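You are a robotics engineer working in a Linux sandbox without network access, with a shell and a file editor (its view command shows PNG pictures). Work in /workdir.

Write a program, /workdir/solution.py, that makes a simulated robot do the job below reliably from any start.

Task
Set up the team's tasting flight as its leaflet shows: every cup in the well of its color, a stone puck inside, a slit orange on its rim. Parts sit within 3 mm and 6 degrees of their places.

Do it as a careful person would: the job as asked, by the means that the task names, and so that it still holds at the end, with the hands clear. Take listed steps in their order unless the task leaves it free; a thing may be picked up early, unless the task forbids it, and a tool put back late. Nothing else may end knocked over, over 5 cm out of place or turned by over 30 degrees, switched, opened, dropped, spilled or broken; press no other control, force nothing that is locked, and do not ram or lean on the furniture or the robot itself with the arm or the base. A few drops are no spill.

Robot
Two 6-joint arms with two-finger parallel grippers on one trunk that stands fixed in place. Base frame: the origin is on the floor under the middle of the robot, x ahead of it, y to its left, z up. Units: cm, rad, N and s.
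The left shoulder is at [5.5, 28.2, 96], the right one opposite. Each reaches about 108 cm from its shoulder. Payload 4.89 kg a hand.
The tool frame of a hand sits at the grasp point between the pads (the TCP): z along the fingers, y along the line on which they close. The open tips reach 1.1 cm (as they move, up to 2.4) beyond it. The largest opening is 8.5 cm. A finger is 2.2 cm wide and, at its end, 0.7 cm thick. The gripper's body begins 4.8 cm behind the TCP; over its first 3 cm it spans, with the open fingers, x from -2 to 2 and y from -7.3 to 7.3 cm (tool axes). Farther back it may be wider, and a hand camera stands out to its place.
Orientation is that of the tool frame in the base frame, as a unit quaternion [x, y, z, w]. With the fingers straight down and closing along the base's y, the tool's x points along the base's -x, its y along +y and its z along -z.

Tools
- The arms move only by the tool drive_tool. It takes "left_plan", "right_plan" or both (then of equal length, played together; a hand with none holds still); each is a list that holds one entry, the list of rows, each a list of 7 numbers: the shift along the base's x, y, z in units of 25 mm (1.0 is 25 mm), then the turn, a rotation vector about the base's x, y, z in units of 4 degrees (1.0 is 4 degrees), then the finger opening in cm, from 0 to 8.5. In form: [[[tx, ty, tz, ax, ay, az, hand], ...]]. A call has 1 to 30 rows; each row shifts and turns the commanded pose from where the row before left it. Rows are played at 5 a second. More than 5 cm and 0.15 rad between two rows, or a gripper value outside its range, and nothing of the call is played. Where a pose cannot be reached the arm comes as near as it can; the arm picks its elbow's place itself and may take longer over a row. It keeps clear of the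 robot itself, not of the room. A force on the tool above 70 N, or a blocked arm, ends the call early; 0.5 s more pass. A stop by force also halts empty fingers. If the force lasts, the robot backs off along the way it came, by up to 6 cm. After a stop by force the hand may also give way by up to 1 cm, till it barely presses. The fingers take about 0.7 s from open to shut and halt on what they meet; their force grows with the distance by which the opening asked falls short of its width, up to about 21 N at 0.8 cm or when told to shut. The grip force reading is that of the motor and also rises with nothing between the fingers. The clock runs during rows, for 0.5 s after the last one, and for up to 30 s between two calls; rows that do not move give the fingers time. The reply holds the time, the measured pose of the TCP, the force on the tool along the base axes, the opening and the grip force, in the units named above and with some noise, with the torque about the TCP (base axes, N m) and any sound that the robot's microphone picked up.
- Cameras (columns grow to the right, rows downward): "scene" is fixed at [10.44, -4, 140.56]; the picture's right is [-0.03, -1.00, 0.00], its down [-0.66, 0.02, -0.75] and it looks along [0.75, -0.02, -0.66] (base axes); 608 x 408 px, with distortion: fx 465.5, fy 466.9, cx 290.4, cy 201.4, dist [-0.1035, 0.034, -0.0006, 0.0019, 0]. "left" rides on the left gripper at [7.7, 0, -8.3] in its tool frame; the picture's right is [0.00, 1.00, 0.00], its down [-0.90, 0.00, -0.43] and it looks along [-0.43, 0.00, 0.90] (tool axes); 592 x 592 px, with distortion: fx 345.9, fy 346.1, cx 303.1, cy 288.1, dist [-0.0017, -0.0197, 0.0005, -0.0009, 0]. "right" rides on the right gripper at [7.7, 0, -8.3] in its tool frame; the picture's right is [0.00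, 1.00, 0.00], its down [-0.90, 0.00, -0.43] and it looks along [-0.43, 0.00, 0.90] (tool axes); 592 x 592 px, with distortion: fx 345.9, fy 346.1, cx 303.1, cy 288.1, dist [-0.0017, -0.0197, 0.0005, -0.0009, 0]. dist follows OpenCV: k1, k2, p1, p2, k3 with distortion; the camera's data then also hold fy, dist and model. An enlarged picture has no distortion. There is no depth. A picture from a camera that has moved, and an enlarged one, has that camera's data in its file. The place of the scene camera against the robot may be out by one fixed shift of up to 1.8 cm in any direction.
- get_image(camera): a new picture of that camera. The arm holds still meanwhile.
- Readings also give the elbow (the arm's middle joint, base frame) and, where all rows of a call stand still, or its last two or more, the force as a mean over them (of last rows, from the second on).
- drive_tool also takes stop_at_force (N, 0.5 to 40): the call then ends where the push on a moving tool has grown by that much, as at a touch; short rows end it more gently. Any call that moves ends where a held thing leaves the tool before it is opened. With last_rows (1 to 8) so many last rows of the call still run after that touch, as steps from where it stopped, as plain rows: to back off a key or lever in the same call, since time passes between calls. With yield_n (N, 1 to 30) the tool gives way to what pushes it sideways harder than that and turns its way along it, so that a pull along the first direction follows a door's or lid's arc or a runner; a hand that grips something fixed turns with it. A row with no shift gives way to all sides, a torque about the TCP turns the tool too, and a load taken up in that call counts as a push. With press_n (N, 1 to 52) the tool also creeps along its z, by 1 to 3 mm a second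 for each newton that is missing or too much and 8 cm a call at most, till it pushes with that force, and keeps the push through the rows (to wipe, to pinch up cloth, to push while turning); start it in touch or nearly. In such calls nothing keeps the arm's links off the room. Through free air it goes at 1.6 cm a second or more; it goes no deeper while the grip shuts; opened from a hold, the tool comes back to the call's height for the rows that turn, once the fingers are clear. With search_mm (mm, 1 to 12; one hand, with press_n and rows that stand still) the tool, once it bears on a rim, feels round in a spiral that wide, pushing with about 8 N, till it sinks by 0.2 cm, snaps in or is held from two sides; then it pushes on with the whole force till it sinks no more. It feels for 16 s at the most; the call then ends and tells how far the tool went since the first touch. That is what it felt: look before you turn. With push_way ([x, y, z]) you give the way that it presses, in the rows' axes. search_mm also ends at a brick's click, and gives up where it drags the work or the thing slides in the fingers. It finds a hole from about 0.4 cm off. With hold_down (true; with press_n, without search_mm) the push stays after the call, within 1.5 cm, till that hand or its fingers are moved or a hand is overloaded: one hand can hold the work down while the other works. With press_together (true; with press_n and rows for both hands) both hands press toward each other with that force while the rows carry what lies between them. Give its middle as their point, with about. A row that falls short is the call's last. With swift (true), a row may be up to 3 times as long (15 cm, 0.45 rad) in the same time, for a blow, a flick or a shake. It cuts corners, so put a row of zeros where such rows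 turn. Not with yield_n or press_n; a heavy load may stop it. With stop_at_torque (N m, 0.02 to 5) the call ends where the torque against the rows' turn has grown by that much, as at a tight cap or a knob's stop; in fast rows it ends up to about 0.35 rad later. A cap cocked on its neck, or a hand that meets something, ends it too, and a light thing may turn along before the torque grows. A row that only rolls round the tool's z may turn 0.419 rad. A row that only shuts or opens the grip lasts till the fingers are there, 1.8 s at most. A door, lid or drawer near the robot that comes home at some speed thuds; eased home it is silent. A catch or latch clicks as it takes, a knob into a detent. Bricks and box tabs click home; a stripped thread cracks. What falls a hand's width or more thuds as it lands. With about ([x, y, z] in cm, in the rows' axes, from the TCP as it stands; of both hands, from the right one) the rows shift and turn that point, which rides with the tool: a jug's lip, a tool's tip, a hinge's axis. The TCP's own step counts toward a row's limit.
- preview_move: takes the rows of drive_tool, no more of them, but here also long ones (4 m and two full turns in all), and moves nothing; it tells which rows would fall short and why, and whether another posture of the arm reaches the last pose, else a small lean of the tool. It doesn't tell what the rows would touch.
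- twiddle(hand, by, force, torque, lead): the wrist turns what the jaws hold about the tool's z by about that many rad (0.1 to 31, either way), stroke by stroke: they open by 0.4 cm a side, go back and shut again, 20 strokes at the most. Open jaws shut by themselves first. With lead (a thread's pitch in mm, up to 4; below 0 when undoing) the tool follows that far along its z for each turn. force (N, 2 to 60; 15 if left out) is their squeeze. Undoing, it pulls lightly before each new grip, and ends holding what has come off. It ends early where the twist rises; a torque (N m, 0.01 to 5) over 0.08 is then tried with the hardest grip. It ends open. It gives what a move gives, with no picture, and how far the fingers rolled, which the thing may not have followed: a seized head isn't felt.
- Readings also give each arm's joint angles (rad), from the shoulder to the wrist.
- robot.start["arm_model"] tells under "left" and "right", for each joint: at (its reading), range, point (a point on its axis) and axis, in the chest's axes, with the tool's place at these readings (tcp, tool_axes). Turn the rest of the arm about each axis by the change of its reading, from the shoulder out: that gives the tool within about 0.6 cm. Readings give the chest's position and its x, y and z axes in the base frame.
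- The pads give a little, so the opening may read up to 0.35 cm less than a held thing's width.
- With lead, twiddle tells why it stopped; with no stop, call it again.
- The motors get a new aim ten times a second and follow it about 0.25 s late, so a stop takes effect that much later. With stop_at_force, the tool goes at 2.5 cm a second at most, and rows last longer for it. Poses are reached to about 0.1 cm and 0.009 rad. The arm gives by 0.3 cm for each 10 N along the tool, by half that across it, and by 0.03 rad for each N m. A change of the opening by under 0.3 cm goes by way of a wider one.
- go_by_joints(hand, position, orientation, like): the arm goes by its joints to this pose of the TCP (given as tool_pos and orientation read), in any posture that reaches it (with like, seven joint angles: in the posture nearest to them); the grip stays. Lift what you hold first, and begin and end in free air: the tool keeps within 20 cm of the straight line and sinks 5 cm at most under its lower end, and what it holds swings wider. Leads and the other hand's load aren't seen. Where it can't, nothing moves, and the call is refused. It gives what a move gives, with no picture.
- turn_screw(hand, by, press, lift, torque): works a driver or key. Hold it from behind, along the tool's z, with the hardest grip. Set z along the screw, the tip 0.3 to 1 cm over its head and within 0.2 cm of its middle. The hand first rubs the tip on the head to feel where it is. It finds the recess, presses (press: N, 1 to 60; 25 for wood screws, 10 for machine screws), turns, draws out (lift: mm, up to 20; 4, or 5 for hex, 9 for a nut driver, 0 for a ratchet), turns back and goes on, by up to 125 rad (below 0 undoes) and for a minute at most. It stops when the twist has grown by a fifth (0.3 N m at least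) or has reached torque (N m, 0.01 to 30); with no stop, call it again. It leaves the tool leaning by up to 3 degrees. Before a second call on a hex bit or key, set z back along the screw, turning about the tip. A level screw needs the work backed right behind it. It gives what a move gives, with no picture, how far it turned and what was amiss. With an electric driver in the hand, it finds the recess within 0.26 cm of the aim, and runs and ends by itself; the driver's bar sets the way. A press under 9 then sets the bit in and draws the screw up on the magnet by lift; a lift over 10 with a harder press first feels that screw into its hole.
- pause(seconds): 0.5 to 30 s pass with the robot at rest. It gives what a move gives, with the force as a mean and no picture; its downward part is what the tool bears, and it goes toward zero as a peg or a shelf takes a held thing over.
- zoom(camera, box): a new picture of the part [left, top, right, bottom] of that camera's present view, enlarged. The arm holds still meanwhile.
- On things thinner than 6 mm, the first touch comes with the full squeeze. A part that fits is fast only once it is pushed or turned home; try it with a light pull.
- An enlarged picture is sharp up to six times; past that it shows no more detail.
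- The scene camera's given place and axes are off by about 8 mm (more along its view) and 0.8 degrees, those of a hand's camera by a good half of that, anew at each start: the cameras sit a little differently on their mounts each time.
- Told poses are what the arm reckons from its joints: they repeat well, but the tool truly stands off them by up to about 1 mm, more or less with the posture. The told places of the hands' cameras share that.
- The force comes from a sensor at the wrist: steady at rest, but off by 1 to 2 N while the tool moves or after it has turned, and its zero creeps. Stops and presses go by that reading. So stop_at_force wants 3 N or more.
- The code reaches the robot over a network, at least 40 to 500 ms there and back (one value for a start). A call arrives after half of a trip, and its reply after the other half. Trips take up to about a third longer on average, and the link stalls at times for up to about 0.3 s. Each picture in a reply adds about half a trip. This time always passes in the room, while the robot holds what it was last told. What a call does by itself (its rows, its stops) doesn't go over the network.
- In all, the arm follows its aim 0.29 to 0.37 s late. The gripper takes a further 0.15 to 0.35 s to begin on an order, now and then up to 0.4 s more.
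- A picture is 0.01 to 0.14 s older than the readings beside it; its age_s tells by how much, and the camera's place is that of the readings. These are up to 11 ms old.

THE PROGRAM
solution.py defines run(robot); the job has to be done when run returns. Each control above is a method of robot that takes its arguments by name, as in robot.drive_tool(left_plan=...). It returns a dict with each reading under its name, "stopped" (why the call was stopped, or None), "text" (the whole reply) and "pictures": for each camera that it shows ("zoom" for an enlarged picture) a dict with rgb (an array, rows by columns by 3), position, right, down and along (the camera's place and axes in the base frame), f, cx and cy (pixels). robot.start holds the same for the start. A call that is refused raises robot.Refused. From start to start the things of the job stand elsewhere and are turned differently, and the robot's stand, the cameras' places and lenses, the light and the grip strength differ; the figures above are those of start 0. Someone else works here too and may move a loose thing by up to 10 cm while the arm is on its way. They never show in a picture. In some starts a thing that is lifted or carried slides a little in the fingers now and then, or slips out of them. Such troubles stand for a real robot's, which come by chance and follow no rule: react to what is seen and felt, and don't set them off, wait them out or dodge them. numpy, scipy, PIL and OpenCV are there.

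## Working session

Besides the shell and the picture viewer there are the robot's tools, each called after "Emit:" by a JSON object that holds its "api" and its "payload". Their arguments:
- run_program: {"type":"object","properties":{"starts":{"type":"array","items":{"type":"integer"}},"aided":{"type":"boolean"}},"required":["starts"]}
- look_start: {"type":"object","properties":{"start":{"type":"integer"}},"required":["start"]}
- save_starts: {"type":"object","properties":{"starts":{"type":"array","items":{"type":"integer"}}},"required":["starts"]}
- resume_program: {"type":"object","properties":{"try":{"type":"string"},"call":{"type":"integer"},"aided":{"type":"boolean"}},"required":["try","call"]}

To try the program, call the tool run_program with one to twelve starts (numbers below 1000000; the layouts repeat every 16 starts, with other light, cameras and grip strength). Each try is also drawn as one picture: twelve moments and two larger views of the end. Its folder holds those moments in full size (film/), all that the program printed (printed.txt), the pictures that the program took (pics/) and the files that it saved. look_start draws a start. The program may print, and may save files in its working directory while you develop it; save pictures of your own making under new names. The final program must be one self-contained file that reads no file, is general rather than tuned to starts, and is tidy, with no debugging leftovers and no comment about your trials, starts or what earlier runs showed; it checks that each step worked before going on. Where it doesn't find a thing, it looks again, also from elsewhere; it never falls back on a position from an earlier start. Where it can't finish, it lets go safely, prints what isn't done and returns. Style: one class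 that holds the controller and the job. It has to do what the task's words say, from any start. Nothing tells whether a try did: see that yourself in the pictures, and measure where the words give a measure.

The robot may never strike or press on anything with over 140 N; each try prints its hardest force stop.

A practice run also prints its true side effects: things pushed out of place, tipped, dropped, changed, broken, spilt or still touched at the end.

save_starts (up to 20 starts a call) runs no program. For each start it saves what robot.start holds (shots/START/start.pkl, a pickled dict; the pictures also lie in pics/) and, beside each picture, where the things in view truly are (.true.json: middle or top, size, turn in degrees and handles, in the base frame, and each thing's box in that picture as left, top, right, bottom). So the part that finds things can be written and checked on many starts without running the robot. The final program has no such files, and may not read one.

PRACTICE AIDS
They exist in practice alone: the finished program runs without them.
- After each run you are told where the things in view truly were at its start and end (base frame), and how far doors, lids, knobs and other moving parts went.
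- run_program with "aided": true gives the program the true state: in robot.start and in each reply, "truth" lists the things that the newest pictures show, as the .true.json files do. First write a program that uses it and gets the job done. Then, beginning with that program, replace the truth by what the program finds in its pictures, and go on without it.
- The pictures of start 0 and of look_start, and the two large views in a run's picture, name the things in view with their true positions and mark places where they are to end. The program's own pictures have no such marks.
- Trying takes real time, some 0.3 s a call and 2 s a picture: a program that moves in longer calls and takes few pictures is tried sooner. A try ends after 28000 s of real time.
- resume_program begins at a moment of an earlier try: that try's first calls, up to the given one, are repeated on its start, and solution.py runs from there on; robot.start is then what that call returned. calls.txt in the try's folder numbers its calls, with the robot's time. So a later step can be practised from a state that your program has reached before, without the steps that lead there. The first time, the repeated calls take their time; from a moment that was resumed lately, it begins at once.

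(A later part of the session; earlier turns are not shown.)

```bash
cd /workdir; cat dev/p2_see.py
```

```text
    def calibrate(self, views):
        """Fit the mounting error of one camera, and the board's pose, to the wells in its views."""
        camera = views[0].camera
        steps = (np.arange(5) - 2) * WELL_PITCH
        by_hand = camera in HANDS
        score, board = max((self.spot_board(view) for view in views[:2]), key=lambda found: found[0])
        if score < 2.7:
            raise Trouble(f"the {camera} camera does not see the board")
        doubt = [0.6] * 6 + [99] * 3 if by_hand else [1.5] * 6 + [0.01] * 3
        guess = np.concatenate([np.zeros(6), board if by_hand else self.board])

        def wells(pose, z):
            return np.array([*pose[:2], self.table + z]) + steps[:, None] * turn(2, pose[2])[:, 0]

        def misfit(x):
            places = wells(x[6:], 1.2)
            errors = [(project(self.remount(view, x[:6]), places[k]) - pixel) / view.focal[0]
                      * np.linalg.norm(view.position - places[k]) / 0.05 for view, k, pixel in sightings]
            return np.concatenate(errors + [(x - guess) / doubt])

        solution = np.concatenate([np.zeros(6), board])
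        for span in (1.6, 0.4):
            sightings = []
            for view, (k, well) in itertools.product(views, enumerate(wells(solution[6:], 0))):
                pose, share, seen = fit_outline([self.remount(view, solution[:6])], well_outline,
                                                [*well, 0, 0], [span, span, 0, 0, 0])
                if seen > 0.85 and share > 0.6:
                    sightings.append((view, k, project(view, pose[:3] + [0, 0, 1.2])))
            if len(sightings) < 2 * len(views):
                raise Trouble(f"the {camera} camera sees too few wells")
            solution = least_squares(misfit, solution, loss="soft_l1", f_scale=1.5).x
        self.mount[camera], self.board = solution[:6], solution[6:]
        for view in views:
            self.remount(view, solution[:6])

    def from_above(self, views, pictures, z):
        """The mean of one picture per view on the map of the table, and where any view saw the map."""
        points = self.on_board(MAP_X, MAP_Y[:, None], z)
        total = weight = 0
        for view, picture in zip(views, pictures):
            pixels = project(view, points)
            seen = (sample(view.clear, pixels) > 0.99) * np.float32(1 if view.camera in HANDS else 0.3)
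            total, weight = total + seen * sample(picture, pixels), weight + seen
        return total / np.maximum(weight, 1e-6), weight > 0

    def map_point(self, row, column):
        return self.on_board(MAP_X[column], MAP_Y[row])

    def confirm(self, views, outline, pose, spans):
        """Fit the outline in those views that show most of it: (pose, share of it on edges)."""
        pose = np.array(pose, float)
        showing = [view for view in views if edge_response(
            view, outline((view.position - pose[:3]) @ upright(pose)), pose[None], 1.0)[2].mean() > 0.6]
        showing.sort(key=lambda view: np.linalg.norm(view.position - pose[:3]))
        showing = [view for view in showing if view.camera in HANDS][:3] or showing[:1]
        if not showing:
            return pose, 0.0
        return fit_outline(showing, outline, pose, spans)[:2]

    @staticmethod
    def cup_color(views, pose):
        """The color that the views show on the floor of a cup with this pose."""
        floor = np.vstack([circle(radius, CUP_FLOOR) for radius in (0.7, 1.4, 2.0)])[:, :3]
        votes = dict.fromkeys(HUES, 0.0)
        for view in views:
            pixels = project(view, pose[:3] + floor @ upright(pose).T)[None]
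            for color, tint in tints(view).items():
                votes[color] += (sample(tint, pixels) * sample(view.clear, pixels)).sum()
        return max(votes, key=votes.get)

    def find_cup(self, views, color):
        """The pose of the cup of this color where it stands on the table, or None."""
        flat, _ = self.from_above(views, [tints(view)[color] for view in views], CUP_FLOOR)
        answer = ring_mean(flat, 0, 2.4, MAP_CELL) - 0.5 * ring_mean(flat, 3.4, 4.4, MAP_CELL)
        answer[ON_BOARD] = 0
        for row, column, value in peaks(answer, 4, 4 / MAP_CELL):
            pose, share = self.confirm(views, cup_outline, [*self.map_point(row, column), 0, 0], [2, 2, 0, 0, 0])
            self.log('cup', color, round(float(value), 2), round(float(share), 2))
            if value > 0.08 and share > 0.6 and self.cup_color(views, pose) == color:
                return pose
        return None

    def find_pucks(self, views):
        """The poses of the pucks that lie on the table."""
        flat, seen = self.from_above(views, [warmth(view) for view in views], PUCK_HEIGHT)
        wood = np.median(flat[seen & ~ON_BOARD & (np.abs(MAP_Y) < 15)[:, None]])
        grey = np.clip((wood - flat) / 0.25, 0, 1) * seen
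        answer = ring_mean(grey, 0, 1.3, MAP_CELL) - ring_mean(grey, 2.2, 3.0, MAP_CELL)
        answer[ON_BOARD] = 0
        found = [(*self.confirm(views, puck_outline, [*self.map_point(row, column), 0, 0], [1, 1, 0, 0, 0]), value)
                 for row, column, value in peaks(answer, 10, 2.5 / MAP_CELL) if value > 0.3]
        found = [one for one in found if not any(
            part.kind == "cup" and np.linalg.norm(part.pose[:2] - one[0][:2]) < 3.5 for part in self.parts)]
        self.log('pucks', [(round(float(x[1]), 2), round(float(x[2]), 2)) for x in found])
        found.sort(key=lambda one: -one[1] - one[2])
        return [pose for pose, share, _ in found if share > 0.7]

    def find_rack(self, views):
        """The pose of the rack, by the oranges that stand out on its pale top, or None."""
        flat, seen = self.from_above(views, [warmth(view) for view in views], RACK_TOP + 0.5)
        free = seen & ~ON_BOARD
        contrast = np.clip(flat - np.median(flat[free & (np.abs(MAP_Y) < 15)[:, None]]), -0.2, 0.2) * free

        def stamp(x, y):
            beyond = np.maximum(np.abs(x) - 3.5, np.abs(y) - 11.5)
            from_slot = np.abs(wrap(y, RACK_PITCH))
            slots = (from_slot < 0.7) & (np.abs(x) < 2.4) & (np.abs(y) < 10)
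            return 2.5 * slots - (beyond < 0) * (from_slot > 1.3) + 0.35 * (beyond > 0.4) * (beyond < 2)

        found = [(*self.confirm(views, rack_outline, [*self.map_point(row, column), self.board[2] + angle, 0],
                                [1.5, 1.5, 0, 6, 0]), value)
                 for value, row, column, angle in best_stamps(contrast, stamp, 15, MAP_CELL, range(0, 180, 3), 4)]
        self.log('rack', [(round(float(x[1]), 2), round(float(x[2]), 2)) for x in found])
        pose, share, _ = max(found, key=lambda one: one[1])
        return pose if share > 0.75 else None

    def find_leaflet(self, views):
        """The leaflet's lower edge in the board's frame as (x, y, skew), or None."""
        flat, seen = self.from_above(views, [warmth(view) for view in views], 0)
        wood = np.median(flat[seen & ~ON_BOARD & (np.abs(MAP_Y) < 15)[:, None]])
        paper = (np.clip((wood - flat) / 0.15, 0, 1) - 0.5) * seen * (MAP_Y > 8)[:, None]

        def stamp(x, y):
            return (np.abs(y) < 2) * np.where(np.abs(x) < 21, np.sign(y), -0.5 * (np.abs(x) < 25))

        value, row, column, angle = best_stamps(paper, stamp, 26, MAP_CELL, range(-30, 31, 2), 1)[0]
        self.log('leaflet', value)
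        return (MAP_X[column], MAP_Y[row], angle) if value > 0.3 else None

    def log(self, *a):
        pass
```

```bash
cd /workdir; cat dev/p3_job.py; cat dev/x_dev.py; cat dev/common.py
```

```text
    def tour(self, hand, stations):
        """The views of one hand's camera from stations (x, y, distance, yaw, lean) over the board's frame."""
        self.park(self.other(hand))
        self.opening[hand] = OPEN
        views = []
        for x, y, distance, yaw, lean in stations:
            pose = self.viewpoint(hand, self.on_board(x, y), distance, yaw, lean)
            if pose is not None:
                self.travel(hand, pose)
                views.append(self.look(hand))
        return views

    def survey(self):
        """Look the whole work place over, calibrate the cameras, and list the loose parts."""
        for hand in HANDS:
            self.park(hand)
        scene = self.look("scene")
        self.board = self.spot_board(scene)[1]
        views = [scene]
        for hand in HANDS:
            stations = [(x, 4, 42, self.board[2] + 90, -10) for x in (-15, 15)]
            heading = bearing(self.on_board(0) - self.links[hand].base)
            if hand not in self.mount:
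                stations += [(0, 0, 26, heading + roll, lean) for roll, lean in ((80, 0), (0, 15), (-80, 0))]
            found = self.tour(hand, stations)
            if hand not in self.mount:
                self.calibrate(found)
            views += found
        if "scene" not in self.mount:
            self.calibrate([scene])
        self.take_stock(views)

    def take_stock(self, views):
        self.parts = [part for part in self.parts if part.well is not None]
        self.leaflet = self.find_leaflet(views) or self.leaflet
        for well, color in enumerate(HUES):
            pose = None if self.placed("cup", well) else self.find_cup(views, color)
            if pose is not None:
                self.parts.append(SimpleNamespace(kind="cup", pose=pose, color=color, well=None))
        self.parts += [SimpleNamespace(kind="puck", pose=pose, well=None) for pose in self.find_pucks(views)]
        self.rack = self.find_rack(views)
        for slot in range(5) if self.rack is not None else ():
            pose = carried(self.rack, np.array([0, (slot - 2) * RACK_PITCH, RACK_FLOOR, 0, 0]))
            self.parts.append(SimpleNamespace(kind="orange", pose=pose, well=None))

    # ------------------------------------------------------------------ planning

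    def placed(self, kind, well):
        return next((part for part in self.parts if part.kind == kind and part.well == well), None)

    def place_of(self, kind, well):
        """The pose in which a part is let go."""
        if kind == "cup":
            return np.array([*self.on_board((well - 2) * WELL_PITCH, 0, WELL_FLOOR), 0, 0])
        rim = self.placed("cup", well).pose[:3] + [0, 0, CUP_HEIGHT]
        if kind == "puck":
            return np.array([*rim[:2], rim[2] + 0.2 - TIP_HEIGHT, 0, 0])
        yaw = self.board[2] + ORANGE_BEARING
        return np.array([*(rim + turn(2, yaw) @ [RIM_MIDDLE, 0, -SLIT_DEPTH]), yaw, 0])

    def hover(self, hand, poses, grip):
        """The poses of the hand that would hold the part at carrying height over these poses."""
        poses = np.array(poses, float)
        poses[..., 2] = self.ceiling() + 1.0
        return self.within_reach(hand, holding(poses, grip))

    def lookout(self, hand, kind, poses, grip):
        """The poses of the hand at carrying height from which its camera sees these poses past a held part."""
        hands = self.hover(hand, poses, grip)
        axes, angle = tool_axes(hands), KINDS[kind].sight + 0.2 * max(grip[4], 0)
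        eye, ray = hands[..., :3] + axes @ CAMERA, axes @ turn(1, -angle)[:, 2]
        target = poses[..., :3] + [0, 0, 1]
        hands[..., :3] += target - eye - ray * (target - eye)[..., 2:] / ray[..., 2:]
        return self.within_reach(hand, hands)

    def effort(self, hand, part, poses, grip, opening):
        """How awkward it is for the hand to have the part at each of these poses; inf where it cannot be done."""
        low, high = holding(poses, grip), self.hover(hand, poses, grip)
        corner = low + UP * np.minimum(high[:, 2:3] - low[:, 2:3], STRAIGHT)
        way = np.vstack([low, (low + corner) / 2, corner, (corner + high) / 2, high,
                         self.lookout(hand, part.kind, poses, grip)])
        apart = [(np.linalg.norm(one.pose[:2] - poses[0, :2]), shape_of(one)) for one in self.parts if one is not part]
        supports = self.fixtures()[:1] + [shape for distance, shape in apart if distance < 2.7]
        others = self.fixtures()[1:] + [shape for distance, shape in apart if 2.7 <= distance < 25]
        others += board_shapes(self.on_board, self.board[2])
        if self.rack is not None:
            (supports if part.kind == "orange" else others).append(
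                prism(self.rack[:3], [3.5, 11.5, RACK_TOP], self.rack[3]))
        room = self.clearance(hand, way, hand_balls(opening), others, False).reshape(6, -1).min(0)
        rests = self.clearance(hand, low, hand_balls(width_of(part.kind)), supports, False) < 0
        arm = self.posture(hand, way)
        bend = arm.bend.reshape(6, -1).min(0)
        cost = 3 * np.clip(1.6 - room, 0, 2) ** 2 + 0.05 * np.maximum(32 - bend, 0) + 0.02 * abs(grip[4])
        return np.where((room < 0.25) | rests, np.inf, cost), arm.roll[:len(poses)]

    def plan(self, part, goal):
        """The least awkward way to take the part and to put it at the goal, or None."""
        kind, plans = KINDS[part.kind], []
        turns = np.outer(np.arange(0, 360, 180 if part.kind == "orange" else 10), [0, 0, 0, 1, 0])
        for lean, hand in itertools.product(kind.leans, HANDS):
            if plans and min(plan.cost for plan in plans) < 0.04 * abs(lean):
                break
            grip = planned_grip(part.kind, lean)
            taking, roll = self.effort(hand, part, part.pose + turns, grip, kind.wide)
            if not np.isfinite(taking).any():
                continue
            putting, end_roll = self.effort(hand, part, goal + turns, grip, kind.loose)
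            costs = (taking[:, None] + putting + 0.002 * np.abs(roll[:, None] - end_roll)
                     + 0.001 * (np.abs(roll[:, None]) + np.abs(end_roll)))
            first, last = np.unravel_index(costs.argmin(), costs.shape)
            if np.isfinite(costs[first, last]):
                plans.append(SimpleNamespace(part=part, hand=hand, grip=grip, cost=costs[first, last],
                                             start=part.pose + turns[first], goal=goal + turns[last]))
        return min(plans, key=lambda plan: plan.cost, default=None)

    def free_spots(self, part):
        """Poses on the table beside the board where the part would stand free."""
        spots = []
        for x, y in itertools.product(range(-24, 25, 6), (-10, 10, 14)):
            point = self.on_board(x, y)
            shapes = [shape_of(one) for one in self.parts if one is not part] + self.fixtures()[1:]
            shapes += board_shapes(self.on_board, self.board[2])
            if self.rack is not None:
                shapes.append(prism(self.rack[:3], [3.5, 11.5, RACK_TOP], self.rack[3]))
            if min(prism_distance(shape, point + [0, 0, 0.5]) for shape in shapes) > 5:
                spots.append(np.array([*point, self.board[2] + ORANGE_BEARING, 0]))
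        return spots

    def relay(self, part, goal):
        """A plan that brings the part to a spot from which it can be put at the goal, or None."""
        plans = []
        for spot in self.free_spots(part):
            first, stands = self.plan(part, spot), part.pose
            part.pose = spot
            second = first and self.plan(part, goal)
            part.pose = stands
            if second:
                first.cost += second.cost
                plans.append(first)
        return min(plans, key=lambda plan: plan.cost, default=None)

    def choose(self, kind, wells):
        """Share the loose parts out among the wells: the plan to begin with, and its well (None for a relay).

        Easy parts go first, but a cup that needs a leaning hand goes before the board fills up.
        """
        parts = [part for part in self.parts if part.kind == kind and part.well is None]
        plans, costs = {}, np.full((len(parts), len(wells)), 1000.0)
        for (i, part), (j, well) in itertools.product(enumerate(parts), enumerate(wells)):
            if kind != "cup" or part.color == list(HUES)[well]:
                plans[i, j] = self.plan(part, self.place_of(kind, well))
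                costs[i, j] = plans[i, j].cost if plans[i, j] else 100
        urgency = {pair: 0.12 * abs(plan.grip[4]) for pair, plan in plans.items() if plan and kind == "cup"}
        for i, j in sorted(zip(*linear_sum_assignment(costs)), key=lambda pair: costs[pair] - urgency.get(pair, 0)):
            if 6 < costs[i, j] < 1000:
                relay = self.relay(parts[i], self.place_of(kind, wells[j]))
                if relay and relay.cost + 2 < costs[i, j]:
                    return relay, None
            if plans.get((i, j)):
                return plans[i, j], wells[j]
        raise Trouble(f"no {kind} is found within reach")

    # ------------------------------------------------------------------ handling

    @staticmethod
    def sight(view, outline, pose, spans, what):
        """The pose of a thing that should be within the spans of this one."""
        found, share, seen = fit_outline([view], outline, pose, spans)
        if share < 0.6 or seen < 0.25 or np.linalg.norm(found[:2] - pose[:2]) > 1.4 * max(spans[:2]):
            raise Trouble(f"the {what} is not where it should be")
        return found

    def holds(self, hand, part):
        return -0.45 < self.state[hand + "_finger_gap"] - width_of(part.kind) < 0.3

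    def take(self, plan):
        hand, part, grip, kind = plan.hand, plan.part, plan.grip, KINDS[plan.part.kind]
        outline = racked_outline if part.kind == "orange" and plan.start[2] > self.table + 0.2 else kind.outline
        self.park(self.other(hand))
        self.opening[hand] = kind.wide
        self.travel(hand, self.lookout(hand, part.kind, plan.start, grip))
        part.pose = self.sight(self.look(hand), outline, plan.start, [1, 1, 0, 8 * (part.kind == "orange"), 0], part.kind)
        self.glide(hand, [(self.hover(hand, part.pose, grip), 2.5)])
        if self.lower(hand, holding(part.pose, grip)) > 0.25:
            raise Trouble(f"the hand met something over the {part.kind}")
        self.sight(self.look(hand), outline, part.pose, [0.3, 0.3, 0, 0, 0], part.kind)
        self.set_fingers(hand, max(width_of(part.kind) - 1.2, 0))
        if not self.holds(hand, part):
            raise Trouble(f"the fingers missed the {part.kind}")
        part.grip = grip_of(self.pose(hand), part.pose) * [1, 0, 1, 0, 1]
        self.load[hand] = part
        if self.lift(hand, self.hover(hand, part.pose, grip)):
            raise Trouble(f"the {part.kind} did not come up")

    def check_grip(self, hand, view):
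        """Measure how the load sits in the fingers."""
        part, pose = self.load[hand], self.pose(hand)
        if not self.holds(hand, part):
            raise Trouble(f"the {part.kind} slipped out")
        found = self.sight(view, KINDS[part.kind].outline, carried(pose, part.grip),
                           [1.0, 0, 1.2, 0, 0 if part.kind == "orange" else 16], f"held {part.kind}")
        slide = (grip_of(pose, found) - part.grip) * [1, 0, 1, 0, 1]
        if np.linalg.norm(slide[:3]) > {"cup": 0.1, "puck": 0.22, "orange": 0.12}[part.kind] or abs(slide[4]) > 2:
            self.log("SLIDE", slide)
            part.grip = part.grip + slide

    def approach(self, plan, well):
        """Carry the load over its place and look at both. Returns the pose that it is to get."""
        hand, part, goal = plan.hand, plan.part, plan.goal.copy()
        self.travel(hand, self.lookout(hand, part.kind, goal, plan.grip))
        view = self.look(hand)
        self.check_grip(hand, view)
        if well is not None and part.kind == "cup":
            goal[:2] = self.sight(view, well_outline, [*goal[:2], self.table, 0, 0], [1, 1, 0, 0, 0], "well")[:2]
        elif well is not None:
            cup = self.placed("cup", well)
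            cup.pose = self.sight(view, rim_outline, cup.pose, [0.4, 0.4, 0, 0, 0], "cup")
            goal[:3] = self.place_of(part.kind, well)[:3]
        if self.glide(hand, [(self.hover(hand, goal, part.grip), 2.0)]):
            raise Trouble(f"the {part.kind} did not arrive")
        return goal

    def release(self, hand, goal, well):
        """Let the load go, and look at it from above."""
        part = self.load[hand]
        self.set_fingers(hand, KINDS[part.kind].loose)
        self.load[hand], part.pose, part.well = None, goal, well
        self.lift(hand, self.hover(hand, goal, part.grip) + UP)
        return self.look(hand)

    def set_down(self, plan):
        hand, part = plan.hand, plan.part
        goal = self.approach(plan, None)
        if abs(self.lower(hand, holding(goal, part.grip), 0.8, 0.4)) > 0.35:
            raise Trouble(f"the {part.kind} did not come down on the table")
        self.sight(self.release(hand, goal, None), KINDS[part.kind].outline, goal, [0.6, 0.6, 0, 0, 0], part.kind)

    def put_cup(self, plan, well):
        hand, cup = plan.hand, plan.part
        goal = self.approach(plan, well)
        seated = holding(goal, cup.grip)
        left = self.lower(hand, seated, 1.5, 0.4)
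        self.log("left", left)
        if 0.2 < left < 1.3:
            self.stand(hand, 3, press_n=10.0, search_mm=3.0, push_way=[0, 0, -1])
            self.aim[hand] = self.reading(hand)
        self.check_grip(hand, self.look(hand))
        stands = carried(self.pose(hand), cup.grip)
        self.log("stands", stands - goal)
        if abs(stands[2] - goal[2]) > 0.3:
            raise Trouble("the cup did not go into its well")
        view = self.release(hand, goal, well)
        cup.pose = self.sight(view, cup_outline, goal, [0.25, 0.25, 0, 0, 0], "placed cup")

    def put_puck(self, plan, well):
        hand, puck, cup = plan.hand, plan.part, self.placed("cup", well)
        goal = self.approach(plan, well)
        over = holding(goal, puck.grip)
        over[2] = holding(goal, plan.grip)[2]
        if self.lower(hand, over, 0.4) > 0.4:
            raise Trouble("the puck met something over the cup")
        view = self.look(hand)
        self.check_grip(hand, view)
        self.sight(view, rim_outline, cup.pose, [0.3, 0.3, 0, 0, 0], "cup")
        self.center_puck(hand, plan, well, self.release(hand, goal, well))

    def center_puck(self, hand, plan, well, view):
        """Draw the puck to the middle of its cup with the shut fingers' tips."""
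        puck, cup = plan.part, self.placed("cup", well)
        for _ in range(5):
            cup.pose = self.sight(view, rim_outline, cup.pose, [0.3, 0.3, 0, 0, 0], "cup")
            middle = np.array([*cup.pose[:3], plan.goal[3], 0]) + UP * CUP_FLOOR
            puck.pose = self.sight(view, puck_outline, middle, [0.95, 0.95, 0, 0, 0], "placed puck")
            way = middle - puck.pose
            if np.linalg.norm(way) < 0.16:
                return
            lean = -plan.grip[4]
            touch = middle - way / 2 + [0, 0, PUCK_HEIGHT + 1.1 * abs(np.sin(np.radians(lean))), 0, lean]
            touch[:3] += turn(2, touch[3])[:, 0] * 1.3 * np.tan(np.radians(lean)) + upright(touch)[:, 2] * tip_reach(0)
            above = self.hover(hand, middle, plan.grip) + UP
            self.set_fingers(hand, 0.0)
            self.glide(hand, [(touch + UP * 3.6, 1.5)])
            left = self.lower(hand, touch, 0.6, 0.3)
            self.log("touch", left)
            if abs(left) < 0.3:
                self.glide(hand, [(touch + UP * left + 1.1 * way, 0.08)], press_n=3.0)
            self.glide(hand, [(self.pose(hand) + UP * 3.6, 0.8), (above, 1.5)])
            self.set_fingers(hand, KINDS["puck"].loose)
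            view = self.look(hand)
        print(f"the puck in the {cup.color} cup is not in its middle")

    def put_orange(self, plan, well):
        hand, orange = plan.hand, plan.part
        goal = self.approach(plan, well)
        along = np.array([*turn(2, goal[3])[:, 0], 0, 0])
        for offset in (0, -0.1, 0.1, -0.2, 0.2, -0.3, 0.3):
            seated = holding(goal + offset * along, orange.grip)
            if offset:
                self.glide(hand, [(self.pose(hand) + UP * 0.5, 0.5), (seated + UP * (SLIT_DEPTH + 0.5), 0.5)])
            left = self.lower(hand, seated, SLIT_DEPTH + 0.4, 0.5)
            self.log("left", offset, left)
            if left < 0.3:
                break
        self.check_grip(hand, self.look(hand))
        if abs(carried(self.pose(hand), orange.grip)[2] - goal[2]) > 0.35:
            raise Trouble("the orange did not go onto the rim")
        view = self.release(hand, goal, well)
        orange.pose = self.sight(view, orange_outline, goal, [0.3, 0.3, 0, 6, 0], "placed orange")

    # ------------------------------------------------------------------ the job

    def wanting(self, kind):
        """The wells that lack a part of this kind and are ready for it."""
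        earlier = list(KINDS)[:list(KINDS).index(kind)]
        return [well for well in range(5)
                if not self.placed(kind, well) and all(self.placed(one, well) for one in earlier)]

    def fetch(self, kind):
        plan, well = self.choose(kind, self.wanting(kind))
        self.take(plan)
        if well is None:
            self.set_down(plan)
        else:
            {"cup": self.put_cup, "puck": self.put_puck, "orange": self.put_orange}[kind](plan, well)

    def recover(self):
        """Get both hands empty and clear of the work, and look everything over anew."""
        for hand in HANDS:
            part = self.load[hand]
            if part and self.holds(hand, part):
                raise RuntimeError("holding")
            self.load[hand] = None
            pose = self.pose(hand)
            if pose[2] < self.ceiling() + 4:
                if self.state[hand + "_finger_gap"] > self.opening[hand] + 0.15:
                    self.set_fingers(hand, min(self.state[hand + "_finger_gap"] + 1.5, OPEN))
                self.lift(hand, self.within_reach(hand, pose + UP * (self.ceiling() + 5 - pose[2])))
        self.survey()

    def work(self):
        self.survey()
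        for kind in KINDS:
            troubles = 0
            while self.wanting(kind) and troubles < 4:
                try:
                    self.fetch(kind)
                except Trouble as trouble:
                    print(trouble)
                    self.log("TROUBLE", trouble)
                    troubles += 1
                    self.recover()
        for hand in HANDS:
            self.park(hand)


# ---- development tail: tracing
import pickle, sys, time, traceback
np.set_printoptions(precision=2, suppress=True, linewidth=220)
TRACE, DATA = [], dict(views={}, fits=[], truth={}, calls=[])
_fit = fit_outline


def fit_outline(views, outline, pose, spans):
    result = _fit(views, outline, pose, spans)
    caller = sys._getframe(1).f_code.co_name
    if caller not in ("calibrate", "confirm"):
        name = getattr(outline, "__name__", "?")
        DATA["fits"].append(([v.index for v in views], name, np.array(pose, float), spans, result))
        d = result[0] - pose
        d[:3] = d[:3] @ turn(2, pose[3])
        TRACE.append(f"  fit {views[0].index} {name[:-8]} {result[0]} d{d} {result[1]:.2f}/{result[2]:.2f}")
    return result


class Traced(TastingFlight):
    count = 0
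    last = None

    def call(self, control, **arguments):
        reply = super().call(control, **arguments)
        self.count += 1
        hands = [h for h in HANDS if h + "_plan" in arguments]
        DATA["calls"].append((self.count, control, {k: v for k, v in reply.items() if k not in ("pictures", "truth")}))
        if reply.get("stopped"):
            TRACE.append(f"  call {self.count} STOP {reply['stopped'].split(': ')[-1][:60]} " + " ".join(
                f"{self.pose(h)} F{np.array(reply[h + '_force'])} gap {reply[h + '_finger_gap']}" for h in hands))
        if control == "get_image" and reply.get("truth"):
            DATA["truth"][self.count] = reply["truth"]
        return reply

    def view(self, camera, picture):
        view = super().view(camera, picture)
        view.index = self.count
        DATA["views"][self.count] = dict(
            camera=camera, state={k: v for k, v in self.state.items() if k.split("_")[0] in HANDS},
            picture={k: v for k, v in picture.items() if k != "rgb"})
        return view

    def log(self, *a):
        if a[0] not in ("cup", "pucks", "rack", "leaflet"):
            TRACE.append("  " + " ".join(f"{x:.2f}" if isinstance(x, float) else str(x) for x in a))

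    def take(self, plan):
        part = plan.part
        TRACE.append(f"take {part.kind} call {self.count} t{self.state['time_s']:.0f} {plan.hand} lean {-plan.grip[4]:.0f} "
                     f"cost {plan.cost:.1f} {plan.start} -> {plan.goal}")
        return super().take(plan)

    def set_fingers(self, hand, opening):
        super().set_fingers(hand, opening)
        TRACE.append(f"  fingers {opening:.1f}: gap {self.state[hand + '_finger_gap']} grip {self.state[hand + '_grasp_force']} "
                     f"F{np.array(self.state[hand + '_force'])}")

    def survey(self):
        super().survey()
        TRACE.append(f"survey done call {self.count} board {self.board} " + str([p.kind[0] for p in self.parts]))


def run(robot):
    flight = Traced(robot)
    try:
        flight.work()
    except Exception:
        print(traceback.format_exc()[-700:])
    print("calls", flight.count, "time", flight.state["time_s"])
    open("trace.txt", "w").write("\n".join(TRACE) + "\n")
    DATA.update(mount=flight.mount, board=flight.board, start=robot.start)
    pickle.dump(DATA, open("data.pkl", "wb"))
import sys,pickle,glob,numpy as np,cv2,os
sys.path.insert(0,'/workdir/dev')
src=''.join(open(f).read() for f in sorted(glob.glob('/workdir/dev/p[0-9]_*.py')))
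exec(compile(src,'flight','exec'))
np.set_printoptions(precision=2,suppress=True,linewidth=200)
class FakeRobot:
    class Refused(Exception): pass
    def __init__(s,start): s.start=start
def surveys(only=None):
    for p in sorted(glob.glob('/workdir/runs/008_start*/survey.pkl')):
        n=int(p.split('start')[-1].split('/')[0])
        if only and n not in only: continue
        yield n,pickle.load(open(p,'rb'))
def montage(ims,cols,path,scale=1):
    h=max(i.shape[0] for i in ims); w=max(i.shape[1] for i in ims); out=np.zeros((-(-len(ims)//cols)*h,cols*w,3),np.uint8)
    for k,i in enumerate(ims):
        if i.ndim==2: i=np.repeat(i[...,None],3,2)
        out[k//cols*h:k//cols*h+i.shape[0],k%cols*w:k%cols*w+i.shape[1]]=i
    if scale!=1: out=cv2.resize(out,None,fx=scale,fy=scale,interpolation=cv2.INTER_AREA if scale<1 else cv2.INTER_CUBIC)
    cv2.imwrite(path,out[...,::-1])
def reload_view(f,v):
    if v.camera!='scene': f.state.update(v.state)
    pic=dict(rgb=v.rgb,position=v.told_position,right=v.told_axes[:,0],down=v.told_axes[:,1],along=v.told_axes[:,2],f=v.focal[0],fy=v.focal[1],cx=v.centre[0],cy=v.centre[1],dist=v.dist)
    w=f.view(v.camera,pic); w.state=getattr(v,'state',None); return w
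def truth_of(d):
    T={}
    for t in d['truth']:
        for a in t or []: T[(a['name'],tuple(np.round(a['centre'],0)))]=a
    return list(T.values())
def draw(im,view,outline,pose,col=(0,255,255),k=1):
    pose=np.array(pose,float); L=outline((view.position-pose[:3])@upright(pose))
    for u in project(view,pose[:3]+L[:,:3]@upright(pose).T):
        if np.isfinite(u).all(): cv2.circle(im,tuple(np.round((u+.5)*k-.5).astype(int)),0 if k<3 else 1,col,-1)
def load_run(name):
    folder=sorted(glob.glob(f'/workdir/runs/{name}*'))[0]; D=pickle.load(open(folder+'/data.pkl','rb')); D['folder']=folder
    f=TastingFlight(FakeRobot(D['start'])); f.mount=D['mount']; f.board=D['board']; D['f']=f
    D['reply']={c:r for c,_,r in D['calls']}
    return D
def get_view(D,i):
    v=D['views'][i]; f=D['f']; f.state.update(v['state'])
    files=sorted(glob.glob(D['folder']+'/pics/*.png')); files=[x for x in files if not os.path.basename(x).startswith('000_')]
    rgb=cv2.imread(files[sorted(D['views']).index(i)])[...,::-1]
    return f.view(v['camera'],dict(v['picture'],rgb=rgb))
def crop(view,point,size,out=300,outlines=()):
    u=project(view,np.array(point[:3],float)); s=view.focal[0]/np.linalg.norm(view.position-point[:3])*size; k=out/s
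    M=np.array([[k,0,out/2-k*u[0]],[0,k,out/2-k*u[1]]]); im=cv2.warpAffine(view.rgb,M,(out,out),flags=cv2.INTER_CUBIC)
    for o,pose,*col in outlines:
        pose=np.array(pose,float); L=o((view.position-pose[:3])@upright(pose))
        for p in project(view,pose[:3]+L[:,:3]@upright(pose).T):
            if np.isfinite(p).all(): cv2.circle(im,tuple(np.round(M@[*p,1]).astype(int)),0,col[0] if col else (0,255,255),-1)
    return im
```

```bash
cd /workdir; ls runs; ls runs/012_start22; cat runs/012_start22/trace.txt | head -120
```

```text
002_start10
003_start10
005_start0
006_start0
007_start0
008_start10
008_start11
008_start15
008_start18
008_start19
008_start21
008_start24
008_start4
009_start0
010_start0
011_start10
011_start13
011_start15
011_start4
011_start5
011_start6
011_start7
011_start9
012_start1
012_start10
012_start15
012_start18
012_start21
012_start22
012_start27
012_start28
012_start3
012_start4
012_start7
012_start8
calls.txt
data.pkl
film
film.png
pics
printed.txt
solution.py
trace.txt
survey done call 24 board [ 70.89 -14.09 -45.05] ['c', 'c', 'c', 'c', 'c', 'p', 'p', 'p', 'p', 'p', 'o', 'o', 'o', 'o', 'o']
take cup call 24 t48 right lean 10 cost 0.6 [ 92.77 -12.9   74.    10.     0.  ] -> [ 70.89 -14.09  74.9   10.     0.  ]
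  fit 26 cup [ 92.78 -12.85  74.    10.     0.  ] d[0.02 0.04 0.   0.   0.  ] 0.97/1.00
  fit 29 cup [ 92.72 -12.83  74.    10.     0.  ] d[-0.05  0.03  0.    0.    0.  ] 0.95/1.00
  fingers 4.0: gap 5.17 grip 41.7 F[ 0.  -0.4  0.3]
  fit 33 cup [ 73.08 -13.77  81.54  10.24  -0.05] d[-0.06 -0.   -0.    0.   -0.06] 0.91/0.74
  fit 33 well [ 70.85 -14.12  74.     0.     0.  ] d[-0.04 -0.03  0.    0.    0.  ] 0.84/1.00
  call 35 STOP the force on the tool changed by as much as was asked; the c [ 70.87 -14.09  79.76  10.25  10.02] F[-0.5 -0.6  0.1] gap 5.17
  left 0.58
  call 36 STOP it sank and bears again, or is held from two sides; the comm [ 70.88 -14.11  79.17   9.78   9.9 ] F[-0.5  0.2  0.9] gap 5.17
  fit 37 cup [ 70.81 -14.12  74.89   9.78  -0.35] d[-0.06 -0.   -0.    0.   -0.12] 0.91/0.75
  stands [ 0.02  0.01 -0.01 -0.22 -0.22]
  fingers 6.9: gap 6.95 grip 0.0 F[-0.1 -0.1  0.2]
  fit 40 cup [ 70.8  -14.08  74.9   10.     0.  ] d[-0.04  0.05  0.    0.    0.  ] 0.97/1.00
take cup call 40 t86 right lean -0 cost 0.0 [ 66.92 -27.12  74.     0.     0.  ] -> [ 82.76 -25.98  74.9    0.     0.  ]
  fit 42 cup [ 66.89 -27.14  74.     0.     0.  ] d[-0.03 -0.02  0.    0.    0.  ] 0.98/1.00
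  fit 45 cup [ 66.82 -27.11  74.     0.     0.  ] d[-0.07  0.03  0.    0.    0.  ] 0.95/0.96
  fingers 4.0: gap 5.17 grip 41.5 F[-0.2 -0.2  0.4]
  fit 49 cup [ 86.53 -25.9   81.45  -0.23   0.75] d[-0.02  0.   -0.02  0.    0.75] 0.87/0.71
  fit 49 well [ 82.79 -25.93  74.     0.     0.  ] d[0.03 0.05 0.   0.   0.  ] 0.83/1.00
  call 51 STOP the force on the tool changed by as much as was asked; the c [ 82.79 -25.96  79.94  -0.34  -0.  ] F[-1.1 -0.8  0.9] gap 5.17
  left 0.70
  call 52 STOP it sank and bears again, or is held from two sides; the comm [ 82.71 -26.02  79.29   0.23  -0.  ] F[-0.4 -0.2  0.7] gap 5.17
  fit 53 cup [ 82.63 -26.02  74.95   0.23   0.51] d[-0.05  0.    0.    0.    0.62] 0.88/0.72
  stands [-0.11 -0.09  0.05  0.23 -0.11]
  fingers 6.9: gap 6.95 grip 0.0 F[ 0.  -0.2  0.2]
  fit 56 cup [ 82.67 -25.96  74.9    0.     0.  ] d[-0.12 -0.03  0.    0.    0.  ] 0.95/1.00
take cup call 56 t120 left lean -0 cost 0.0 [ 39.68   8.78  74.   330.     0.  ] -> [ 64.96  -8.14  74.9  330.     0.  ]
  fit 59 cup [ 39.58   8.79  74.   330.     0.  ] d[-0.09 -0.04  0.    0.    0.  ] 0.95/1.00
  fit 62 cup [ 39.56   8.75  74.   330.     0.  ] d[ 0.01 -0.05  0.    0.    0.  ] 0.93/1.00
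  fingers 4.0: gap 5.21 grip 41.8 F[ 0.3 -0.1  0.3]
  fit 66 cup [ 68.22 -10.01  81.46 -30.13  -0.28] d[-0.02  0.   -0.01  0.   -0.56] 0.88/0.75
  fit 66 well [64.81 -8.08 74.    0.    0.  ] d[-0.15  0.07  0.    0.    0.  ] 0.85/1.00
  call 68 STOP the force on the tool changed by as much as was asked; the c [ 64.93  -8.16  79.84 -30.13   0.11] F[-0.3  0.1  0.3] gap 5.21
  left 0.56
  call 69 STOP it sank and bears again, or is held from two sides; the comm [ 64.93  -8.15  79.27 -30.13  -0.14] F[-0.8  0.4  0.4] gap 5.21
  fit 70 cup [ 64.81  -8.08  74.93 -30.13  -0.77] d[-0.09  0.    0.04  0.   -0.69] 0.89/0.74
  stands [   0.07   -0.05   -0.01 -360.13   -0.08]
  fingers 6.9: gap 6.89 grip 0.0 F[-0.3  0.2 -0.2]
  fit 73 cup [ 64.87  -8.12  74.9  330.     0.  ] d[ 0.08 -0.01  0.    0.    0.  ] 0.95/1.00
take cup call 73 t159 right lean -0 cost 0.1 [ 85.09  -6.42  74.   320.     0.  ] -> [ 59.03  -2.2   74.9  330.     0.  ]
  fit 76 cup [ 85.08  -6.43  74.   320.     0.  ] d[-0.01 -0.02  0.    0.    0.  ] 0.98/1.00
  fit 79 cup [ 85.08  -6.42  74.   320.     0.  ] d[0. 0. 0. 0. 0.] 0.93/0.93
  fingers 4.0: gap 5.21 grip 42.1 F[-0.1  0.1  0.4]
  fit 83 cup [ 62.31  -4.1   81.44 -29.91  -0.54] d[-0.03 -0.    0.01  0.   -0.5 ] 0.88/0.70
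  fit 83 well [59.04 -2.03 74.    0.    0.  ] d[0.01 0.17 0.   0.   0.  ] 0.83/1.00
  call 85 STOP the force on the tool changed by as much as was asked; the c [ 58.92  -2.03  79.75 -29.91   0.11] F[-0.6 -1.   0.5] gap 5.21
  left 0.55
  call 86 STOP it sank and bears again, or is held from two sides; the comm [ 58.93  -2.09  79.15 -29.91   0.17] F[ 0.  -0.7  1.5] gap 5.21
  fit 87 cup [ 58.93  -2.09  74.87 -29.91  -0.54] d[-0.05 -0.    0.02  0.   -0.56] 0.90/0.69
  stands [  -0.06   -0.09   -0.05 -359.91    0.02]
  fingers 6.9: gap 6.89 grip 0.0 F[ 0.  -0.4  0.3]
  fit 90 cup [ 58.99  -2.05  74.9  330.     0.  ] d[-0.03 -0.04  0.    0.    0.  ] 0.94/1.00
take cup call 90 t200 right lean -0 cost 0.1 [ 80.21   3.24  74.   320.     0.  ] -> [ 76.83 -20.03  74.9  310.     0.  ]
  fit 92 cup [ 80.21   3.35  74.   320.     0.  ] d[-0.06  0.08  0.    0.    0.  ] 0.97/1.00
  fit 95 cup [ 80.2    3.33  74.   320.     0.  ] d[-0.   -0.02  0.    0.    0.  ] 0.93/0.97
  fingers 4.0: gap 5.21 grip 41.6 F[-0.5  0.1  0.5]
  fit 99 cup [ 79.21 -22.95  81.45 -50.05  -0.47] d[-0.03 -0.   -0.    0.   -0.56] 0.86/0.72
  fit 99 well [ 76.85 -19.97  74.     0.     0.  ] d[0.03 0.06 0.   0.   0.  ] 0.82/1.00
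  call 101 STOP the force on the tool changed by as much as was asked; the c [ 76.83 -20.02  79.83 -50.05   0.1 ] F[-1.4 -0.1  0.4] gap 5.21
  left 0.57
  call 102 STOP it sank and bears again, or is held from two sides; the comm [ 76.71 -20.01  79.25 -50.05   0.16] F[0.1 0.3 0.8] gap 5.21
  fit 103 cup [ 76.68 -19.98  74.88 -50.05  -0.32] d[ 0.    0.   -0.01  0.   -0.38] 0.84/0.74
  stands [  -0.17   -0.01   -0.01 -360.05    0.05]
  fingers 6.9: gap 6.89 grip 0.0 F[-0.4  0.3 -0.2]
  fit 106 cup [ 76.75 -19.94  74.9  310.     0.  ] d[-0.09 -0.06  0.    0.    0.  ] 0.96/1.00
take puck call 106 t234 right lean -0 cost 0.0 [71.46  9.62 74.   30.    0.  ] -> [64.87 -8.12 80.25 20.    0.  ]
  fit 108 puck [71.43  9.66 74.   30.    0.  ] d[-0.01  0.05  0.    0.    0.  ] 0.96/1.00
  fit 111 puck [71.38  9.61 74.   30.    0.  ] d[-0.06 -0.02  0.    0.    0.  ] 0.99/1.00
  fingers 1.8: gap 2.96 grip 41.5 F[0.  0.  0.6]
  fit 115 puck [69.84 -6.35 81.45 20.04 -0.4 ] d[-0.02  0.   -0.05  0.   -0.37] 0.98/0.73
  fit 115 rim [ 64.94  -8.11  74.9  330.     0.  ] d[0.05 0.04 0.   0.   0.  ] 0.96/1.00
  fit 118 puck [65.03 -8.1  80.04 20.04 -0.09] d[ 0.06  0.   -0.16  0.   -0.06] 0.93/0.74
  fit 118 rim [ 64.88  -8.14  74.9  330.     0.  ] d[-0.04 -0.05  0.    0.    0.  ] 0.85/0.60
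  fingers 4.2: gap 4.24 grip 0.0 F[-0.4  0.1  0.1]
  fit 121 rim [ 64.92  -8.15  74.9  330.     0.  ] d[ 0.   -0.04  0.    0.    0.  ] 0.99/1.00
  fit 121 puck [64.87 -8.18 76.3  20.    0.  ] d[-0.05 -0.01  0.    0.    0.  ] 0.88/1.00
take puck call 121 t262 left lean -0 cost 0.0 [ 53.84 -13.48  74.   320.     0.  ] -> [ 58.99  -2.05  80.25 330.     0.  ]
  fit 124 puck [ 53.78 -13.46  74.   320.     0.  ] d[-0.06 -0.02  0.    0.    0.  ] 1.00/1.00
  fit 127 puck [ 53.68 -13.48  74.   320.     0.  ] d[-0.06 -0.08  0.    0.    0.  ] 0.90/1.00
  fingers 1.8: gap 2.96 grip 41.8 F[-0.1  0.1  0. ]
  fit 131 puck [ 63.63  -4.75  81.34 -30.13   0.07] d[ 0.08  0.   -0.15  0.   -0.13] 0.87/0.71
  fit 131 rim [ 58.87  -2.08  74.9  330.     0.  ] d[-0.09 -0.08  0.    0.    0.  ] 0.99/1.00
  fit 134 puck [ 58.95  -2.13  80.05 -30.02   0.2 ] d[ 0.1  -0.   -0.19  0.    0.31] 0.87/0.71
  fit 134 rim [ 58.9   -2.15  74.9  330.     0.  ] d[ 0.06 -0.05  0.    0.    0.  ] 0.75/0.58
  fingers 4.2: gap 4.2 grip 0.0 F[-0.2  0.4  0.8]
  fit 137 rim [ 58.91  -2.12  74.9  330.     0.  ] d[ 0.06 -0.02  0.    0.    0.  ] 0.98/1.00
  fit 137 puck [ 59.49  -1.78  76.3  330.     0.  ] d[0.33 0.58 0.   0.   0.  ] 0.36/1.00
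  TROUBLE the placed puck is not where it should be
survey done call 148 board [ 71.5 -14.  -46. ] ['c', 'c', 'c', 'c', 'c', 'p', 'p', 'p', 'p', 'p', 'o', 'o', 'o', 'o', 'o']
take puck call 148 t319 right lean -0 cost 0.0 [52.02 -7.6  74.   20.    0.  ] -> [ 70.8  -14.08  80.25  10.     0.  ]
  fit 150 puck [51.87 -7.59 74.   20.    0.  ] d[-0.14  0.06  0.    0.    0.  ] 0.92/1.00
  fit 153 puck [51.84 -7.59 74.   20.    0.  ] d[-0.03  0.01  0.    0.    0.  ] 0.99/1.00
  fingers 1.8: gap 2.96 grip 41.6 F[ 0.  -0.6  0.3]
  fit 157 puck [ 75.84 -13.19  82.7   10.33   0.18] d[ 0.09  0.   -0.14  0.   -0.09] 1.00/0.69
  fit 157 rim [ 70.83 -14.06  74.9   10.     0.  ] d[0.04 0.01 0.   0.   0.  ] 0.99/1.00
  fit 160 puck [ 70.85 -14.04  80.21  10.33  -0.59] d[ 0.05  0.   -0.09  0.   -0.44] 0.96/0.71
  fit 160 rim [ 70.78 -14.05  74.9   10.     0.  ] d[-0.06  0.01  0.    0.    0.  ] 0.79/0.59
  fingers 4.2: gap 4.24 grip 0.1 F[0.2 0.  0.5]
  fit 163 rim [ 70.86 -14.01  74.9   10.     0.  ] d[0.03 0.04 0.   0.   0.  ] 0.99/1.00
  fit 163 puck [ 70.89 -14.32  76.3   10.     0.  ] d[-0.02 -0.31  0.    0.    0.  ] 0.87/1.00
  fingers 0.0: gap 0.0 grip 32.8 F[ 0.  -0.1  0. ]
  call 166 STOP the force on the tool changed by as much as was asked; the c [ 70.89 -14.11  80.37   9.76  -0.02] F[ 0.3 -0.1  1.1] gap 0.0
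  touch 0.08
  fingers 4.2: gap 4.2 grip 0.2 F[ 0.2  0.1 -0.3]
  fit 170 rim [ 70.85 -14.02  74.9   10.     0.  ] d[-0.01 -0.01  0.    0.    0.  ] 1.00/1.00
  fit 170 puck [ 70.87 -14.07  76.3   10.     0.  ] d[ 0.   -0.04  0.    0.    0.  ] 0.89/1.00
take puck call 170 t364 right lean -0 cost 0.0 [47.15 -3.   74.   30.    0.  ] -> [ 76.75 -19.94  80.25  10.     0.  ]
  fit 172 puck [47.06 -2.99 74.   30.    0.  ] d[-0.07  0.06  0.    0.    0.  ] 0.97/1.00
  fit 175 puck [46.97 -2.98 74.   30.    0.  ] d[-0.07  0.05  0.    0.    0.  ] 1.00/1.00
  fingers 1.8: gap 2.96 grip 41.7 F[-0.4 -0.3  0.1]
  fit 179 puck [ 81.71 -19.13  82.66  10.33  -0.41] d[ 0.06 -0.   -0.15  0.   -0.16] 0.96/0.73
  fit 179 rim [ 76.68 -20.    74.9  310.     0.  ] d[ 0.   -0.09  0.    0.    0.  ] 1.00/1.00
  fit 182 puck [ 76.74 -20.02  80.09   9.76  -0.17] d[ 0.06  0.   -0.17  0.   -0.25] 0.95/0.73
  fit 182 rim [ 76.65 -19.99  74.9  310.     0.  ] d[-0.03 -0.01  0.    0.    0.  ] 0.81/0.58
  fingers 4.2: gap 4.2 grip 0.0 F[-0.5 -0.1  0.4]
  fit 185 rim [ 76.7  -20.06  74.9  310.     0.  ] d[ 0.06 -0.02  0.    0.    0.  ] 0.99/1.00
  fit 185 puck [ 77.18 -19.47  76.3   10.     0.  ] d[0.57 0.49 0.   0.   0.  ] 0.96/1.00
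  fingers 0.0: gap 0.0 grip 31.6 F[-0.5 -0.4 -0.3]
  call 188 STOP the force on the tool changed by as much as was asked; the c [ 76.95 -19.8   80.38  10.33   0.11] F[-0.1 -0.1  0.9] gap 0.0
```

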